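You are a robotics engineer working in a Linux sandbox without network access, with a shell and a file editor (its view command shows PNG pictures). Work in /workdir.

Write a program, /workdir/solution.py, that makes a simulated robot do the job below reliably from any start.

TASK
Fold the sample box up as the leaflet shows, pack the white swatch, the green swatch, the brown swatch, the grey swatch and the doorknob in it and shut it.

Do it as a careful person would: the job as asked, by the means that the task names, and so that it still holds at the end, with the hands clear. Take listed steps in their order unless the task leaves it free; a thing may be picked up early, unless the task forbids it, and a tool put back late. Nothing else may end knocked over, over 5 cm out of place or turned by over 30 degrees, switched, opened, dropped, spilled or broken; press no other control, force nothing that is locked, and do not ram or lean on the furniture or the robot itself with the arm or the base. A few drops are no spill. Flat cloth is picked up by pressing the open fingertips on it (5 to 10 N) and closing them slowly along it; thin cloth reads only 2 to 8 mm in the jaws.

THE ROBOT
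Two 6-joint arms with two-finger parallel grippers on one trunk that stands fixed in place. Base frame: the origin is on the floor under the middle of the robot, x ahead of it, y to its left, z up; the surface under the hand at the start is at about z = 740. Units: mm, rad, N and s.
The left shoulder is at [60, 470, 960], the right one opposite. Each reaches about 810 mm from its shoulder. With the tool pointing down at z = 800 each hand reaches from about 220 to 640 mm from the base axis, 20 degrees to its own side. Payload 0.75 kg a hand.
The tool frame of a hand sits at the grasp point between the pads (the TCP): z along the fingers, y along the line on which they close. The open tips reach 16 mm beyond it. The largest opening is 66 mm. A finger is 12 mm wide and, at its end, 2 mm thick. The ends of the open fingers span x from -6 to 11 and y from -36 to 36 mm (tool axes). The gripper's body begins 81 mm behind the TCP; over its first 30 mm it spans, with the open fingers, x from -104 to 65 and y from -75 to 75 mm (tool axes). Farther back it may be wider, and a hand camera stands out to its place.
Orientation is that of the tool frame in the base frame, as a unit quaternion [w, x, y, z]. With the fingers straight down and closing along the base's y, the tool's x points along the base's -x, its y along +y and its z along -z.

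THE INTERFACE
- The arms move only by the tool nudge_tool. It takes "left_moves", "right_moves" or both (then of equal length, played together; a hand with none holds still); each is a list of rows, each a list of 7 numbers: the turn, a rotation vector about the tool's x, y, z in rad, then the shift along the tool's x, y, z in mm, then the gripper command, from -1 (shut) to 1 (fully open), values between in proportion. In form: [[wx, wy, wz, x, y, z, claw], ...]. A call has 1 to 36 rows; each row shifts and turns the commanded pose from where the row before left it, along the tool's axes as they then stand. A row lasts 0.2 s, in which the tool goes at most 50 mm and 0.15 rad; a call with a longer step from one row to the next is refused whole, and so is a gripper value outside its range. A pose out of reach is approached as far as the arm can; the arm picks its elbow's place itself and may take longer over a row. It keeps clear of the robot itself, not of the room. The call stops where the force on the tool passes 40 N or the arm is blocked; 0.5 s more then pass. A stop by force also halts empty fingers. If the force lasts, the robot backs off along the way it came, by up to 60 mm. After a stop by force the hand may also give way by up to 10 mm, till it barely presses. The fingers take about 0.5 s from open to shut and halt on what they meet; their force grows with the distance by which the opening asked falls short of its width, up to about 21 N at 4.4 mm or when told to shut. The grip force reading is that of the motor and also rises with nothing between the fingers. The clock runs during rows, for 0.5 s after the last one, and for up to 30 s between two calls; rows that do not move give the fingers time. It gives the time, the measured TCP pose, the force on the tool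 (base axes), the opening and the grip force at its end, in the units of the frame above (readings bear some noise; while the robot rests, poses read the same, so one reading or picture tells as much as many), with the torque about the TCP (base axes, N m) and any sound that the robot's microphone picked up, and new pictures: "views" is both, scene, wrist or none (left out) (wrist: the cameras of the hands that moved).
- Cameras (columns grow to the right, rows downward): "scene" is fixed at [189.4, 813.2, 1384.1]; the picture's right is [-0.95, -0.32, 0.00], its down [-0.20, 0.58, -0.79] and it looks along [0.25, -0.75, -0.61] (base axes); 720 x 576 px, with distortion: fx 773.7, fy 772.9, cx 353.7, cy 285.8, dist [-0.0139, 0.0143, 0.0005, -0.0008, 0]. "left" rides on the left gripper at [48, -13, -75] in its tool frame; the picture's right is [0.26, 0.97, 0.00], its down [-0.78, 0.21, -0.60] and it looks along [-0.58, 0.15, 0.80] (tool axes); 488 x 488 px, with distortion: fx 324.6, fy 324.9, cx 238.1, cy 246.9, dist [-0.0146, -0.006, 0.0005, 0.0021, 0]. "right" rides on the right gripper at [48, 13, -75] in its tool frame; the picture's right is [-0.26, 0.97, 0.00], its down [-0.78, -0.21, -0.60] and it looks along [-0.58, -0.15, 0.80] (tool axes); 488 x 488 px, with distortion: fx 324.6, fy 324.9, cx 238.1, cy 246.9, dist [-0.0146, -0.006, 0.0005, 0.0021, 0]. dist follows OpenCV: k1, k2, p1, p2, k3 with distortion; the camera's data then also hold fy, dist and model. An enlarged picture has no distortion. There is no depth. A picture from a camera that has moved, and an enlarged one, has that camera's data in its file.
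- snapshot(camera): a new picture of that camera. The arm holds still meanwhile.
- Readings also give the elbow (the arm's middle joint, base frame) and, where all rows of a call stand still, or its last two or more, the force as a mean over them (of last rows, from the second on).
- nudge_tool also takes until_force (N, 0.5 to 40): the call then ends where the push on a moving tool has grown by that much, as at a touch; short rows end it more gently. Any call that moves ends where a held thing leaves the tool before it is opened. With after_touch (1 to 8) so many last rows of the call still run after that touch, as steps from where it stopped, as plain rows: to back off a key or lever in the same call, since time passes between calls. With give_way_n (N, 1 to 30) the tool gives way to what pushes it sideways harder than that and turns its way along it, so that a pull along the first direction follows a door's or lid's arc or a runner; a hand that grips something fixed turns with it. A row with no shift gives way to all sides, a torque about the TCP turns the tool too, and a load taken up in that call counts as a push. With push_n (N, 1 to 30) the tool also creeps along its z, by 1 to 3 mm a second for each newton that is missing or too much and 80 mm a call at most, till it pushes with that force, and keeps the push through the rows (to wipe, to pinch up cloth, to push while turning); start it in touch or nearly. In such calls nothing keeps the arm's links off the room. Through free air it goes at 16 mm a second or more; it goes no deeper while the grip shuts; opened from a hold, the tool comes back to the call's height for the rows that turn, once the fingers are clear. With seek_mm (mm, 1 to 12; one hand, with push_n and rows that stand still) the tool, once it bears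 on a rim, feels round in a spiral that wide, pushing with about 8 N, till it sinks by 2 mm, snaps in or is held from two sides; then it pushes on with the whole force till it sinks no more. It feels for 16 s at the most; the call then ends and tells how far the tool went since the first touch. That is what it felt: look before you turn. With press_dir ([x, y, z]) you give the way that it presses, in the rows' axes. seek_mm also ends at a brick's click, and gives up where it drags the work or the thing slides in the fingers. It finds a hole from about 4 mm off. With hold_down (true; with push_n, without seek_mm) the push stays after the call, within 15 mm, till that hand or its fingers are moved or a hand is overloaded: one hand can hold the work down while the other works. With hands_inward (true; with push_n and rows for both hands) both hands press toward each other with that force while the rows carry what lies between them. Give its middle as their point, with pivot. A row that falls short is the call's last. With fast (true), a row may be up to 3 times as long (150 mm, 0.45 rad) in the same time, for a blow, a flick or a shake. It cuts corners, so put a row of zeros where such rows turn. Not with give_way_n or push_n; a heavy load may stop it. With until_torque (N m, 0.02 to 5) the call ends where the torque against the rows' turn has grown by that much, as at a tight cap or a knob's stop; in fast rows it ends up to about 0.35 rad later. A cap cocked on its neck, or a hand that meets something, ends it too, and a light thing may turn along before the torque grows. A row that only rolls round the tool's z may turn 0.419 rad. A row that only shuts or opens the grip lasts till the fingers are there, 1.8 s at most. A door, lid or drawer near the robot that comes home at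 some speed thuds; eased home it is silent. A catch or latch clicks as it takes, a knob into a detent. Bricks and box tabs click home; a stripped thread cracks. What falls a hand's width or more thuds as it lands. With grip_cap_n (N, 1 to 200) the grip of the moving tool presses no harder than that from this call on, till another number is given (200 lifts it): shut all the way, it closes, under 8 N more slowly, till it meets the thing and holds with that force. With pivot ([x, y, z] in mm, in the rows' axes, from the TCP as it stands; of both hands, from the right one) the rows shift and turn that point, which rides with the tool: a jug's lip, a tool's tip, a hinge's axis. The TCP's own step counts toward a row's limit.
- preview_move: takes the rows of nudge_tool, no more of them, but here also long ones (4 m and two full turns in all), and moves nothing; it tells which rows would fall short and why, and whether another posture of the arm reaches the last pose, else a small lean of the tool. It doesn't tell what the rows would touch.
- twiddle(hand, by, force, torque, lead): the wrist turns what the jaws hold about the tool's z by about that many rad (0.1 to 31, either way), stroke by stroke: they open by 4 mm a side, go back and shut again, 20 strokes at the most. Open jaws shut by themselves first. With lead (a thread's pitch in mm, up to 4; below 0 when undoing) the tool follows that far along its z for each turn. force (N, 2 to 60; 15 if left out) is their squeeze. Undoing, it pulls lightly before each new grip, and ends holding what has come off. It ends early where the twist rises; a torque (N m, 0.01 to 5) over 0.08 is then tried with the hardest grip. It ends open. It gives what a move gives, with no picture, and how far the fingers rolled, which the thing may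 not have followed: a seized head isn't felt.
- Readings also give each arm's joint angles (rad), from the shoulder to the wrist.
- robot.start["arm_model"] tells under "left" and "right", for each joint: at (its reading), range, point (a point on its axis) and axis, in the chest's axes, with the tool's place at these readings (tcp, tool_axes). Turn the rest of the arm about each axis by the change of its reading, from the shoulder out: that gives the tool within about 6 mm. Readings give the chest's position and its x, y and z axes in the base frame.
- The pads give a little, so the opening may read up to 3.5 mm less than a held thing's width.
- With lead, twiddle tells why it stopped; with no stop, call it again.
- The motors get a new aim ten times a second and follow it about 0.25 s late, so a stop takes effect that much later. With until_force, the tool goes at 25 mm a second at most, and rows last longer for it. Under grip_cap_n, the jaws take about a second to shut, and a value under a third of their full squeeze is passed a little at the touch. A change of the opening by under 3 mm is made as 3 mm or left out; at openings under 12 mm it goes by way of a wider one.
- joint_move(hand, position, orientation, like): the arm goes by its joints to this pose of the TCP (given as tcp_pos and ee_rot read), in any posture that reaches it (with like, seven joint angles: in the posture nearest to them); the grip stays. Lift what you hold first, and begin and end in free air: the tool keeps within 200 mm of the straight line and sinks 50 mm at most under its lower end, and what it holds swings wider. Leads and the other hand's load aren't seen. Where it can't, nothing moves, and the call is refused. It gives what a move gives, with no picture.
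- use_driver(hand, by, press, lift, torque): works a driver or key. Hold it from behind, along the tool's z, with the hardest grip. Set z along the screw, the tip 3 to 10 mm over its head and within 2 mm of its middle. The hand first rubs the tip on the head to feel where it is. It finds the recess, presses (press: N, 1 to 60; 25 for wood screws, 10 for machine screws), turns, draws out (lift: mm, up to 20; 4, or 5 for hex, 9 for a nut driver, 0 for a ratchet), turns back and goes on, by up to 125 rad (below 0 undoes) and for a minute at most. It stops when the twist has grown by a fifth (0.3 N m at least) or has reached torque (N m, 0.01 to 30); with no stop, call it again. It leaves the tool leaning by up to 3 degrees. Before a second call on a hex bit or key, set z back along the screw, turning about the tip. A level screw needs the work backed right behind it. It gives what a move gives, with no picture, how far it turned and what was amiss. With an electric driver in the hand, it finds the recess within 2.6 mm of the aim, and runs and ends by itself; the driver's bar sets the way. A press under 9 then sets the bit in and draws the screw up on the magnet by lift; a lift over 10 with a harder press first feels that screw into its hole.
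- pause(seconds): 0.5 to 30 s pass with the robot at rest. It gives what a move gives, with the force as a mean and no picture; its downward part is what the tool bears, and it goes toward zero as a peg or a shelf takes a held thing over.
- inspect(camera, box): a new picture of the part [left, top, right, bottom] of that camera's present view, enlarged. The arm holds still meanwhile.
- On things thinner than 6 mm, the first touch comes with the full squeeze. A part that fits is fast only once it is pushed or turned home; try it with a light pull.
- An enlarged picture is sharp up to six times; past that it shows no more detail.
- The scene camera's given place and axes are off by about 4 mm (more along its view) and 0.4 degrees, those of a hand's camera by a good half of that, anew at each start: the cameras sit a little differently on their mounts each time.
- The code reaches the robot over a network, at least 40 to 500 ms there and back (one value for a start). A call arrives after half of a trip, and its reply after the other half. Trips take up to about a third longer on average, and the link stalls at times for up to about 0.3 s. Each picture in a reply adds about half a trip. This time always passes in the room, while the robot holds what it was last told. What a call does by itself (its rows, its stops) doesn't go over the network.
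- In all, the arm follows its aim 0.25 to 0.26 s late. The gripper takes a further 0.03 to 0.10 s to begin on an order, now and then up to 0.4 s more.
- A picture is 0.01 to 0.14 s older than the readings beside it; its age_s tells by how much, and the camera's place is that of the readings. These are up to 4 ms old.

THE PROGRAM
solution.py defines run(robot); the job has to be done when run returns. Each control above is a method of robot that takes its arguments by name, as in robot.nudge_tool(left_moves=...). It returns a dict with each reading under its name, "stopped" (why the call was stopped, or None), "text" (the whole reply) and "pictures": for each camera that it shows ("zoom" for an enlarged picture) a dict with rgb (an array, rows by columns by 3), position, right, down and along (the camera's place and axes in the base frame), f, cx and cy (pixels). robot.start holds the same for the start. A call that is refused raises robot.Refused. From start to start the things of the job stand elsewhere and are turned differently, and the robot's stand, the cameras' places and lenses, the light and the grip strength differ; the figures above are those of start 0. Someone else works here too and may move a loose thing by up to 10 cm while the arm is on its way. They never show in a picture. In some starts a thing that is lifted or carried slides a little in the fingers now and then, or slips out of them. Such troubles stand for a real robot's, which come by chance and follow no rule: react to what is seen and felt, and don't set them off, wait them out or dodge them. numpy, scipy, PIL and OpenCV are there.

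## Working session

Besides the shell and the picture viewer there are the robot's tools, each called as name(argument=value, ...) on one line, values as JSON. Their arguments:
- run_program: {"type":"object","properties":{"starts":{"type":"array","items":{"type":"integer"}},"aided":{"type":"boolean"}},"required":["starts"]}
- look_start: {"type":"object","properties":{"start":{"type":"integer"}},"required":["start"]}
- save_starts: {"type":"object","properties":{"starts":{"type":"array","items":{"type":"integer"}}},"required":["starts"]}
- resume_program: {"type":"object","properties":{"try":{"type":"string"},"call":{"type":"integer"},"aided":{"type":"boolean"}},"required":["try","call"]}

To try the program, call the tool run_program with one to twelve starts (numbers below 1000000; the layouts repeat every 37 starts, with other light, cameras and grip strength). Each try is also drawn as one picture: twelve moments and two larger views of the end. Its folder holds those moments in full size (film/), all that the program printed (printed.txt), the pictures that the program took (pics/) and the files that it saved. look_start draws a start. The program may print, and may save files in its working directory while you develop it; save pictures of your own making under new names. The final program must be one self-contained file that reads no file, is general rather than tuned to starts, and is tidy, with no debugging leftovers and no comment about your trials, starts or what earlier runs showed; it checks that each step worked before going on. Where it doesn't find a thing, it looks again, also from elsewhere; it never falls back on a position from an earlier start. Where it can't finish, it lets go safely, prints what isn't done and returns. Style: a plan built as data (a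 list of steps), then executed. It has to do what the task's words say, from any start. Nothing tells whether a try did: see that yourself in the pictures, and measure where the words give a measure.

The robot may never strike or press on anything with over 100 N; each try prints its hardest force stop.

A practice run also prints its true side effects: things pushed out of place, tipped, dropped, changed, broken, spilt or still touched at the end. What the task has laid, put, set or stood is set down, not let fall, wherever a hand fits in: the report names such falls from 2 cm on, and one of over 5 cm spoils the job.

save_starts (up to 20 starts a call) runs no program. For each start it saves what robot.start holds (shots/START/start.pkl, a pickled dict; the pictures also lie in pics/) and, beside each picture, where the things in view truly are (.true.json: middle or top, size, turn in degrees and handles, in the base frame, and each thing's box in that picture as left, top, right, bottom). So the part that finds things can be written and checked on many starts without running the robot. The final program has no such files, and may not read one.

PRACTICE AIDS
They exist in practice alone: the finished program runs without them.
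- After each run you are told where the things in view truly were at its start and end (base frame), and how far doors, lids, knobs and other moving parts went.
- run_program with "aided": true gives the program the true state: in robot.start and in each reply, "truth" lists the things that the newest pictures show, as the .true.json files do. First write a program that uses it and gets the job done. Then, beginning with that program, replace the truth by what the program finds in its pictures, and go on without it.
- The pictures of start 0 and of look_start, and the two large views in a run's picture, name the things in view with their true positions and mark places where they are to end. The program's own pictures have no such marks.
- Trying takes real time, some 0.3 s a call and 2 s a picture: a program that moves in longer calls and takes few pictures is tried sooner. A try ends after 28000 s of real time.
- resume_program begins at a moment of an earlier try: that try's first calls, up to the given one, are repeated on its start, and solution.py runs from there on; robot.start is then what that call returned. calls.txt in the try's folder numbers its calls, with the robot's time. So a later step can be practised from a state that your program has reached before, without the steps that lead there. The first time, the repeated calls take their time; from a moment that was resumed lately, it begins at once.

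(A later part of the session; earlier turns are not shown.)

```bash
cd /workdir && cat kin.py rig.py boxm.py
```

```text
import numpy as np, cv2
from scipy.spatial.transform import Rotation as Rot
TABLE=740.
SHOULDER={'left':np.array([60.,470,960]),'right':np.array([60.,-470,960])}
SIGN={'left':np.array([-1,1,1,-1,1,-1.]),'right':np.ones(6)}
UP,FORE,HAND,BEND=305.86,300.,199.74,0.196
QMIN=np.array([-3.054,-1.815,0.035,-3.054,-1.8326,-3.054]); QMAX=np.array([3.054,1.2217,3.1067,3.054,2.199,3.054])
def rz(a): c,s=np.cos(a),np.sin(a); return np.array([[c,-s,0],[s,c,0],[0,0,1.]])
def ry(a): c,s=np.cos(a),np.sin(a); return np.array([[c,0,s],[0,1.,0],[-s,0,c]])
def rx(a): c,s=np.cos(a),np.sin(a); return np.array([[1.,0,0],[0,c,-s],[0,s,c]])
def rv(w): return cv2.Rodrigues(np.asarray(w,float))[0]
def lg(R): return Rot.from_matrix(R).as_rotvec()
def unit(v): v=np.asarray(v,float); return v/np.linalg.norm(v)
def pose(R=np.eye(3),p=(0,0,0)):
    T=np.eye(4); T[:3,:3]=R; T[:3,3]=p; return T
def inv(T): return pose(T[:3,:3].T,-T[:3,:3].T@T[:3,3])
def tf(T,P): return np.asarray(P,float)@T[:3,:3].T+T[:3,3]
def chain(h,q):
    A=rz(q[0]); e=SHOULDER[h]+A@ry(q[1]+BEND)[:,2]*UP
    B=A@ry(q[1]+q[2]); w=e+B[:,2]*FORE
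    C=B@rz(q[3]); R=C@ry(q[4])@rz(q[5])
    pts=np.array([SHOULDER[h],SHOULDER[h],e,w,w,w]); ax=np.array([[0,0,1.],A[:,1],A[:,1],B[:,2],C[:,1],R[:,2]])
    return pose(R,w+R[:,2]*HAND),pts,ax
def fk(h,q): return chain(h,q)[0]
def jac(h,q):
    T,p,a=chain(h,q); return np.vstack([np.cross(a,T[:3,3]-p).T,a.T])
def ik(h,T,near=None):
    R=T[:3,:3]; w=T[:3,3]-R[:,2]*HAND-SHOULDER[h]
    a=np.arctan2(w[1],w[0]); r=np.hypot(w[0],w[1]); d=np.hypot(r,w[2])
    if d>UP+FORE-0.5: return None
    el=np.arctan2(r,w[2])
    t1=el-np.arccos((UP**2+d*d-FORE**2)/(2*UP*d)); t2=el+np.arccos((FORE**2+d*d-UP**2)/(2*FORE*d))
    M=(rz(a)@ry(t2)).T@R
    q5=np.arccos(np.clip(M[2,2],-1,1)); q4=np.arctan2(M[1,2],M[0,2]); q6=np.arctan2(M[2,1],-M[2,0])
    wr=lambda x:(x+np.pi)%(2*np.pi)-np.pi
    c=[np.array([a,t1-BEND,t2-t1+BEND,q4,q5,q6]),np.array([a,t1-BEND,t2-t1+BEND,wr(q4+np.pi),-q5,wr(q6+np.pi)])]
    if near is None: return c[0]
    return min(c,key=lambda q:np.abs(q-near).sum())
def joints(r,h): return np.delete(np.array(r[h+'_joint angles']),2)*SIGN[h]
def read(r,h):
    w,x,y,z=r[h+'_ee_rot']; return pose(Rot.from_quat([x,y,z,w]).as_matrix(),r[h+'_tcp_pos'])
def lerp(A,B,t): return pose(A[:3,:3]@rv(lg(A[:3,:3].T@B[:3,:3])*t),A[:3,3]*(1-t)+B[:3,3]*t)
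def aim(z,x):
    z=unit(z); x=unit(np.asarray(x,float)-z*np.dot(x,z)); return np.column_stack([x,np.cross(z,x),z])
def campose(p): return pose(np.column_stack([p['right'],p['down'],p['along']]),p['position'])
def project(p,C,P):
    X=tf(inv(C),P); z=np.maximum(X[...,2],1e-3); x=X[...,0]/z; y=X[...,1]/z
    if 'dist' in p:
        k1,k2,p1,p2,_=p['dist']; r=np.minimum(x*x+y*y,3); g=1+k1*r+k2*r*r
        x,y=x*g+2*p1*x*y+p2*(r+2*x*x),y*g+p1*(r+2*y*y)+2*p2*x*y
    return np.stack([x*p['f']+p['cx'],y*p.get('fy',p['f'])+p['cy']],-1)
from vis import *
from scipy.optimize import least_squares
D=np.pi/180
QMID={h:np.array([-.9*SIGN[h][0]*-1*-1,.4,1.6,0,1.1,0]) for h in SIGN}
QMID={'left':np.array([-.9,.4,1.6,0,1.1,0]),'right':np.array([.9,.4,1.6,0,1.1,0])}
SIG=np.r_[np.array([2,1.2,1.2,4,2,4])*D,[.004]*6,[1.]*3,[.2*D]*3,[1.3]*3]
LOCAL=np.array([.09,.09,.14,.18,.16,.2])*D
def small(x): return pose(rv(x[:3]),x[3:6])
def delta(T): return np.r_[lg(T[:3,:3]),T[:3,3]]
def flat(b): return pose(rz(b[2]),[b[0],b[1],TABLE])
def servo(h,q):
    T,p,a=chain(h,q); u=unit(p[2]-p[1]); f=unit(p[3]-p[2]); n=np.cross(a[1],u); fx=np.cross(a[4],f); z,x=T[:3,2],T[:3,0]
    t=lambda v,j:v[0]*a[j][1]-v[1]*a[j][0]
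    sag=np.array([0,t(-1.155*u-.294*n-.413*f-.076*fx-.2*z-.037*x,1),t(-.255*f+.216*fx-.071*z+.196*x,2),t(-.424*z+.06*x,3),t(-.084*z-.039*x,4),t(-.257*x,5)])
    return sag*D,np.array([0,1.188*(t(.5*u+.3*f,1)-.6),0,0,0,0])*D
KP=np.array([110,280,300,80,80,20.])*1000
class W:
    def __init__(s,T,grip=None,force=(0,0,0),step=None,rows=1): s.T,s.grip,s.force,s.step,s.rows=T,grip,np.array(force,float),step,rows
class Arm:
    def __init__(s,h,r):
        s.h=h; s.x=np.zeros(21); s.grip=1.; s.play=np.array([.29,.79,.46,.14,.11,.31])*D; s.bias=np.zeros(6)
        s.P=np.diag(np.r_[[3.]*3,[.4*D]*3,np.array([.05,.08,.06,.04,.03,.06])*D,LOCAL]**2)
        s.q=joints(r,h); s.cmd=fk(h,s.q+servo(h,s.q)[0]); s.want=s.q.copy(); s.at=s.q.copy(); s.force=np.zeros(3); s.lead=np.zeros(6); s.sent=s.q.copy(); s.mount=inv(read(r,h))@campose(r['pictures'][h])
    def learn(s,before,free):
        keep=np.exp(-np.linalg.norm(s.q-before)/.7); F=np.r_[np.ones(12),[keep]*6]
        s.bias*=keep; s.P=s.P*np.outer(F,F)+np.diag(np.r_[np.array([.3]*3+[.04*D]*3)**2*(1-keep),np.zeros(6),LOCAL**2*(1-keep**2)])
        ok=(np.abs(s.lead)>.99)&((s.q-before)*s.lead>.25*D)
        if not free or not ok.any(): return
        c=np.array([380,0,850.]); sag,extra=servo(s.h,s.q); X=np.block([[np.eye(3),-np.cross(np.eye(3),s.cmd[:3,3]-c).T*-1],[np.zeros((3,3)),np.eye(3)]])
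        X[:3,3:]=np.cross(np.eye(3),s.cmd[:3,3]-c).T
        H=np.c_[-np.linalg.pinv(jac(s.h,s.q)*np.r_[1,1,1,200,200,200][:,None],1e-2)@(X*np.r_[1,1,1,200,200,200][:,None]),np.diag(s.lead),np.eye(6)][ok]
        e=(s.sent-s.q-sag-(s.play+extra)*s.lead-s.bias)[ok]
        K=s.P@H.T@np.linalg.inv(H@s.P@H.T+np.eye(ok.sum())*(.08*D)**2); d=K@e; s.P=s.P-K@H@s.P
        s.cmd=pose(rv(d[3:6]),c+d[:3]-rv(d[3:6])@c)@s.cmd; s.play=s.play+d[6:12]; s.bias=s.bias+d[12:]
    def true(s,q=None,x=None):
        q=s.q if q is None else q; x=s.x if x is None else x
        T=fk(s.h,q+x[:6]+x[6:12]*(q-QMID[s.h])); T[:3,3]+=x[12:15]; return T
    def cam(s,q=None,x=None):
        return s.true(q,x)@s.mount@small((s.x if x is None else x)[15:])
    def motor(s,T,near):
        q=ik(s.h,pose(T[:3,:3],T[:3,3]-s.x[12:15]),near+s.x[:6])
        if q is None: raise ValueError(f'{s.h} out of reach {T[:3,3].round()}')
        q=(q-s.x[:6]+s.x[6:12]*QMID[s.h])/(1+s.x[6:12])
        if (q<QMIN+.01).any() or (q>QMAX-.01).any(): raise ValueError(f'{s.h} joint limit {(q/D).round()}')
        return q
    def aimed(s): return s.true(s.want)
    def goal(s): return s.true(s.at)
    def row(s,q,g,force):
        s.at=q; s.force=force; J=jac(s.h,q); q=q+(J[:3].T@force+J[3:].T@np.cross(fk(s.h,q)[:3,2]*15.5,force))/KP
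        s.lead=np.clip(s.lead+(q-s.want)/(.04*D),-1,1); s.want=q; s.grip=g; sag,extra=servo(s.h,q)
        s.sent=q+sag+(s.play+extra)*s.lead*np.interp(np.linalg.norm(force),[5,18],[1,.5])+s.bias
        T=fk(s.h,s.sent); d=delta(inv(s.cmd)@T); s.cmd=T
        return [*map(float,d),float(g)]
def split(x):
    m=int(max(np.linalg.norm(x[:3])/.145,np.linalg.norm(x[3:6])/48))+1; P=[lerp(np.eye(4),small(np.array(x[:6])),t) for t in np.arange(m+1)/m]
    return [[*map(float,delta(inv(A)@B)),x[6]] for A,B in zip(P,P[1:])]
class Rig:
    def __init__(s,robot):
        s.robot=robot; s.r=robot.start; s.arm={h:Arm(h,s.r) for h in SIGN}; s.obs=[]; s.boxes=[]; s.fixed=[]
    def take(s,r):
        s.r=r
        for h,a in s.arm.items():
            if h+'_tcp_pos' in r:
                q=joints(r,h); T=read(r,h); J=jac(h,q); e=np.r_[T[:3,3]-fk(h,q)[:3,3],lg(T[:3,:3]@fk(h,q)[:3,:3].T)]
                W=np.diag([1/.08]*3+[1/.0012]*3); A=np.vstack([W@J,np.eye(6)/.0012])
                a.q=q+np.linalg.lstsq(A,np.r_[W@e,np.zeros(6)],rcond=None)[0]
        return r
    def move(s,step=30,views=None,hold=1,free=False,opt={},**paths):
        paths={h:[w if isinstance(w,W) else W(w) for w in (p if isinstance(p,list) else [p])] for h,p in paths.items()}
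        seq={h:[] for h in paths}; last={h:W(s.arm[h].goal(),s.arm[h].grip,s.arm[h].force) for h in paths}
        for k in range(max(map(len,paths.values()))):
            nxt={}; n=1
            for h,p in paths.items():
                w=p[min(k,len(p)-1)]; nxt[h]=W(last[h].T if w.T is None else w.T,last[h].grip if w.grip is None else w.grip,w.force); st=w.step or step
                d=delta(inv(last[h].T)@nxt[h].T); n=max(n,w.rows,int(np.ceil(max(np.linalg.norm(d[3:])/st,np.linalg.norm(d[:3])/min(.115,st*.01)))))
            for h in paths:
                A,B=last[h],nxt[h]
                seq[h]+=[W(lerp(A.T,B.T,t),A.grip+(B.grip-A.grip)*t,A.force+(B.force-A.force)*t) for t in np.arange(1,n+1)/n]
            last=nxt
        rows={}
        for h in paths:
            a=s.arm[h]; rows[h]=[]; q=a.at
            for w in seq[h]+seq[h][-1:]*hold: q=a.motor(w.T,q); rows[h].append((q,w.grip,w.force))
        n=len(rows[h]); before={h:s.arm[h].q.copy() for h in paths}
        for h in paths:
            a=s.arm[h]; e=a.want-a.q; a.lead=np.clip(a.lead+np.where(np.abs(e)>.1*D,e,0)/(.04*D),-1,1)
        k=0
        while k<n:
            out={h:[] for h in paths}; idx=[]
            while k<n and len(idx)<=33:
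                R={h:s.arm[h].row(*rows[h][k]) for h in paths}
                m=max(int(max(np.linalg.norm(x[:3])/.145,np.linalg.norm(x[3:6])/48))+1 for x in R.values()); idx+=[k]*m; k+=1
                for h,x in R.items():
                    P=[lerp(np.eye(4),small(np.array(x[:6])),t) for t in np.arange(m+1)/m]; out[h]+=[[*map(float,delta(inv(A)@B)),x[6]] for A,B in zip(P,P[1:])]
            still={h:a.q.copy() for h,a in s.arm.items() if h not in paths}
            r=s.take(s.robot.nudge_tool(**{h+'_moves':out[h] for h in paths},**({'views':views} if views and k>=n else {}),**opt))
            if r['stopped']:
                print('STOP',r['stopped'][:60]); k=min(idx[min(int(r['stopped'].split('row ')[1].split()[0]),len(idx))-1],n-1)
                for h,a in s.arm.items():
                    sag,extra=servo(h,a.q); play=np.abs(a.play+extra)
                    a.cmd=fk(h,still[h] if h in still else np.clip(rows[h][max(k-1,0)][0],a.q+sag-play,a.q+sag+play)); a.want=a.q.copy(); a.lead[:]=0
                    a.P[:6,:6]+=np.diag([4.]*3+[.6*D]*3)**2
                    if h in still: s.take(s.robot.nudge_tool(**{h+'_moves':split(a.row(a.at,a.grip,a.force))}))
                    else: a.at=a.q.copy(); a.force=np.zeros(3)
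                if 'left the tool' not in r['stopped']: s.r=r; return r
        for h in paths:
            if np.linalg.norm((s.arm[h].goal()-s.arm[h].true())[:3,3])>20: raise RuntimeError('short: %s %s'%(h,(s.arm[h].goal()-s.arm[h].true())[:3,3]))
            s.arm[h].learn(before[h],free)
        return r
    def press(s,h,force,**kw):
        a=s.arm[h]; a.at=a.q.copy(); return s.move(**{h:W(None,None,force,rows=3)},**kw)
    def observe(s,h,p,k=-1,wide=False):
        a=s.arm[h]; f=fit_cam(p,a.cam(),flat(s.boxes[k]))
        if f is None or f['rms']>.5 or f['n']<40: print('bad view',h,f and (f['n'],f['rms'])); return None
        cov=np.linalg.inv(f['H']/.6**2+np.diag([1/.05**2]*3+[1/15.**2]*3))+np.diag([(.05*D)**2]*3+[.3**2]*3)
        s.obs.append((h,a.q.copy(),k%len(s.boxes),inv(flat(s.boxes[k]))@f['C'],np.linalg.cholesky(np.linalg.inv(cov)).T))
        s.solve(); return f
    def relocate(s,h,p):
        s.boxes.append(s.boxes[-1].copy()); return s.observe(h,p)
    def solve(s):
        def res(x):
            X={'left':x[:21],'right':x[21:42]}; B=x[42:].reshape(-1,3)
            return np.concatenate([W@delta(inv(flat(B[k])@Z)@s.arm[h].cam(q,X[h])) for h,q,k,Z,W in s.obs]+[x[:21]/SIG,x[21:42]/SIG]+[(B[k]-b)/sg for k,(b,sg) in enumerate(s.fixed)])
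        r=least_squares(res,np.r_[s.arm['left'].x,s.arm['right'].x,np.ravel(s.boxes)],method='lm',x_scale=np.r_[SIG,SIG,[1,1,.01]*len(s.boxes)],xtol=1e-4,ftol=1e-4)
        s.arm['left'].x=r.x[:21]; s.arm['right'].x=r.x[21:42]; s.boxes=list(r.x[42:].reshape(-1,3)); s.cost=2*r.cost
def truth_box(tr):
    T={t['name']:t for t in tr}; b=T['sample box']; a=(b['yaw']%360-180)*D
    if 'sample box inner wall' in T and 'sample box lid' in T and abs(T['sample box back wall']['now'])<2 and abs(T['sample box front wall']['now'])<2:
        d=np.array(T['sample box inner wall']['centre'])-np.array(T['sample box lid']['centre']); a=np.arctan2(d[1],d[0])-np.pi/2
    return np.array([*b['centre'][:2],a])
SHORT={'right side':'nS','left side':'fS','right front ear':'nFE','left front ear':'fFE','right back ear':'nBE','left back ear':'fBE','front wall':'F','wall top':'T','inner wall':'I','back wall':'B','lid':'L','right lid wing':'nW','left lid wing':'fW','lid flap':'LF'}
def brief(r):
    o=[]
    for t in r.get('truth',[]):
        n=t['name']
        if n=='sample box': o.insert(0,'box%s y%.0f t%s'%([int(v) for v in t['centre']],t['yaw']%360-180,t['tilt']))
        elif 'now' in t and abs(t['now'])>.4: o.append('%s=%.0f'%(SHORT.get(n[11:],n),t['now']))
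    return ' '.join(o)
DOWN=np.array([0,0,-1.])
def home(h): return pose(aim(DOWN,[-1,0,0]),[300,330 if h=='left' else -330,980])
def calibrate(g):
    b=truth_box(g.robot.start['truth']); g.boxes=[b]; g.fixed=[(b,np.array([.5,.5,.2*D]))]; B=flat(b)
    g.move(left=home('left'),right=home('right'),step=36,free=True)
    for h,sg,v0 in (('left',1,60),('right',-1,-170)):
        for p,look in [((-90,sg*130,230),(0,0,0)),((-120,sg*10,180),(0,0,0)),((0,sg*130,170),(-20,sg*10,0)),((-70,sg*80,130),(-50,sg*20,0))]:
            p=tf(B,np.add(p,[0,v0,0])); look=tf(B,np.add(look,[0,v0,0])); rad=unit((p-SHOULDER[h])*[1,1,0])
            T=pose(aim(DOWN+.2*rad,p-look),p)
            r=g.move(step=36,views='wrist',free=True,**{h:T}); g.observe(h,r['pictures'][h])
        g.move(step=36,free=True,**{h:home(h)})
    for h,a in g.arm.items(): print(h,(a.x[:6]/D).round(1),a.x[18:].round(1),(a.play/D).round(2))
    print('cost',round(g.cost,1))
def tip(R,p,off=(0,0,15.5)): return pose(R,np.asarray(p,float)-R@np.asarray(off,float))
from rig import *
def _m(poly,su,sv=1): return np.array(poly,float)*[su,sv]
def _sym(half): h=np.array(half,float); return np.vstack([h,h[::-1]*[-1,1]])
# name: parent, outward direction, hinge offset along it, outline in the flat blank
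PANELS={'floor':(None,None,0,_sym([(106.5,91.5),(106.5,-91.5)])),
 'front':('floor',(0,1),91.5,_sym([(107.5,142.7),(107.5,91.5)])),
 'top':('front',(0,1),142.7,_sym([(103.8,149.5),(103.8,142.7)])),
 'inner':('top',(0,1),149.5,_sym([(42,199.6),(44,202.7),(74,202.7),(76,199.6),(100.8,199.6),(103.5,149.5)])),
 'back':('floor',(0,-1),91.5,_sym([(107.5,-91.5),(107.5,-142.6)])),
 'lid':('back',(0,-1),142.6,_sym([(102,-142.6),(102,-315.3)])),
 'tuck':('lid',(0,-1),315.3,_sym([(96,-315.3),(85,-358)]))}
for n,su in (('near',-1),('far',1)):
    PANELS[n+' side']=('floor',(su,0),106.5,_m([(106.5,88.2),(157.5,88.2),(157.5,-88.2),(106.5,-88.2)],su))
    PANELS[n+' front ear']=(n+' side',(0,1),88.2,_m([(109.7,88.2),(109.7,149.3),(145.6,149.3),(155.5,129.5),(155.5,88.2)],su))
    PANELS[n+' back ear']=(n+' side',(0,-1),88.2,_m([(109.7,-88.2),(109.7,-147),(146,-147),(155.5,-127),(155.5,-88.2)],su))
    PANELS[n+' wing']=('lid',(su,0),102,_m([(102,-147),(110,-149.5),(122.7,-158.3),(135.3,-176.2),(144.5,-195),(144.5,-293),(102,-308)],su))
def hinge(n):
    """x along the crease, y out along the flat flap, z the inner face's normal"""
    _,d,o,_=PANELS[n]; y=np.array([*d,0.]); return pose(np.column_stack([np.cross(y,[0,0,1]),y,[0,0,1]]),y*o+[0,0,1.5])
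HINGE={n:hinge(n) for n in PANELS if n!='floor'}
def frames(B,ang):
    F={'floor':B}
    for n,H in HINGE.items(): F[n]=F[PANELS[n][0]]@H@pose(rx(ang.get(n,0)*D))@inv(H)
    return F
TRUE={'right side':'near side','left side':'far side','right front ear':'near front ear','left front ear':'far front ear','right back ear':'near back ear','left back ear':'far back ear','front wall':'front','wall top':'top','inner wall':'inner','back wall':'back','lid':'lid','right lid wing':'near wing','left lid wing':'far wing','lid flap':'tuck'}
def truth(tr):
    T={t['name']:t for t in tr}; b=T['sample box']; a=(b['yaw']%360-180)*D; c=np.array(b['centre'][:2],float); ang={}; best=60
    for k,n in TRUE.items():
        t=T.get('sample box '+k)
        if t:
            ang[n]=t['now']; d=np.array(t['centre'][:2])-c
            if n in('front','top','inner','back','lid','tuck') and np.hypot(*d)>best:
                best=np.hypot(*d); e=(np.arctan2(d[1],d[0])-np.pi/2-a+np.pi/2)%np.pi-np.pi/2; a2=a+np.clip(e,-.5*D,.5*D)
    return np.array([*c,a2 if best>60 else a]),ang
def balls(h,T,q,w=66):
    L=[(x,s*(w/2+y),z,r) for s in(-1,1) for x,y,z,r in[(0,2,11,5),(0,6,-3,8),(-1,11,-20,13),(-3,15,-42,19),(-4,14,-62,20)]]
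    L+=[(0,y,-87,22) for y in(-55,-20,20,55)]+[(0,0,-120,36),(0,0,-160,36),(0,0,-200,42),(54,-13*SIGN[h][0]*-1,-85,16),(30,0,-100,15),(-60,0,-115,28),(-95,0,-117,28)]
    L=np.array(L,float); p=chain(h,q)[1]
    arm=[np.r_[p[3]+(p[2]-p[3])*t,r] for t,r in((.2,48),(.4,48),(.6,35),(.8,35),(1,45))]
    return np.vstack([np.c_[tf(T,L[:,:3]),L[:,3]],arm])
def gap(A,B): return (np.linalg.norm(A[:,None,:3]-B[None,:,:3],axis=2)-A[:,None,3]-B[None,:,3]).min()
def room(A,easel=600):
    x,z,r=A[:,0],A[:,2],A[:,3]; big=r>10
    return min((np.hypot(np.maximum(x-180,0),np.maximum(z-833,0))-r).min(),(z-TABLE-r)[big].min()+8,(easel+(z-TABLE)*.3-x-r).min()+15)

def _cloud(poly):
    lo,hi=poly.min(0),poly.max(0); g=np.stack(np.meshgrid(*[np.linspace(a+.5,b-.5,int((b-a)/12)+2) for a,b in zip(lo,hi)]),-1).reshape(-1,2)
    g=g[[cv2.pointPolygonTest(poly.astype('f4'),tuple(map(float,p)),True)>-2 for p in g]]; return np.c_[g,np.full(len(g),1.5)]
CLOUD={n:_cloud(p[3]) for n,p in PANELS.items()}
def cloud(B,ang,skip=()):
    F=frames(B,ang); P=np.vstack([tf(F[n],c) for n,c in CLOUD.items() if n not in skip]); P=P[P[:,2]>TABLE+10]; return np.c_[P,np.full(len(P),1.5)]
```

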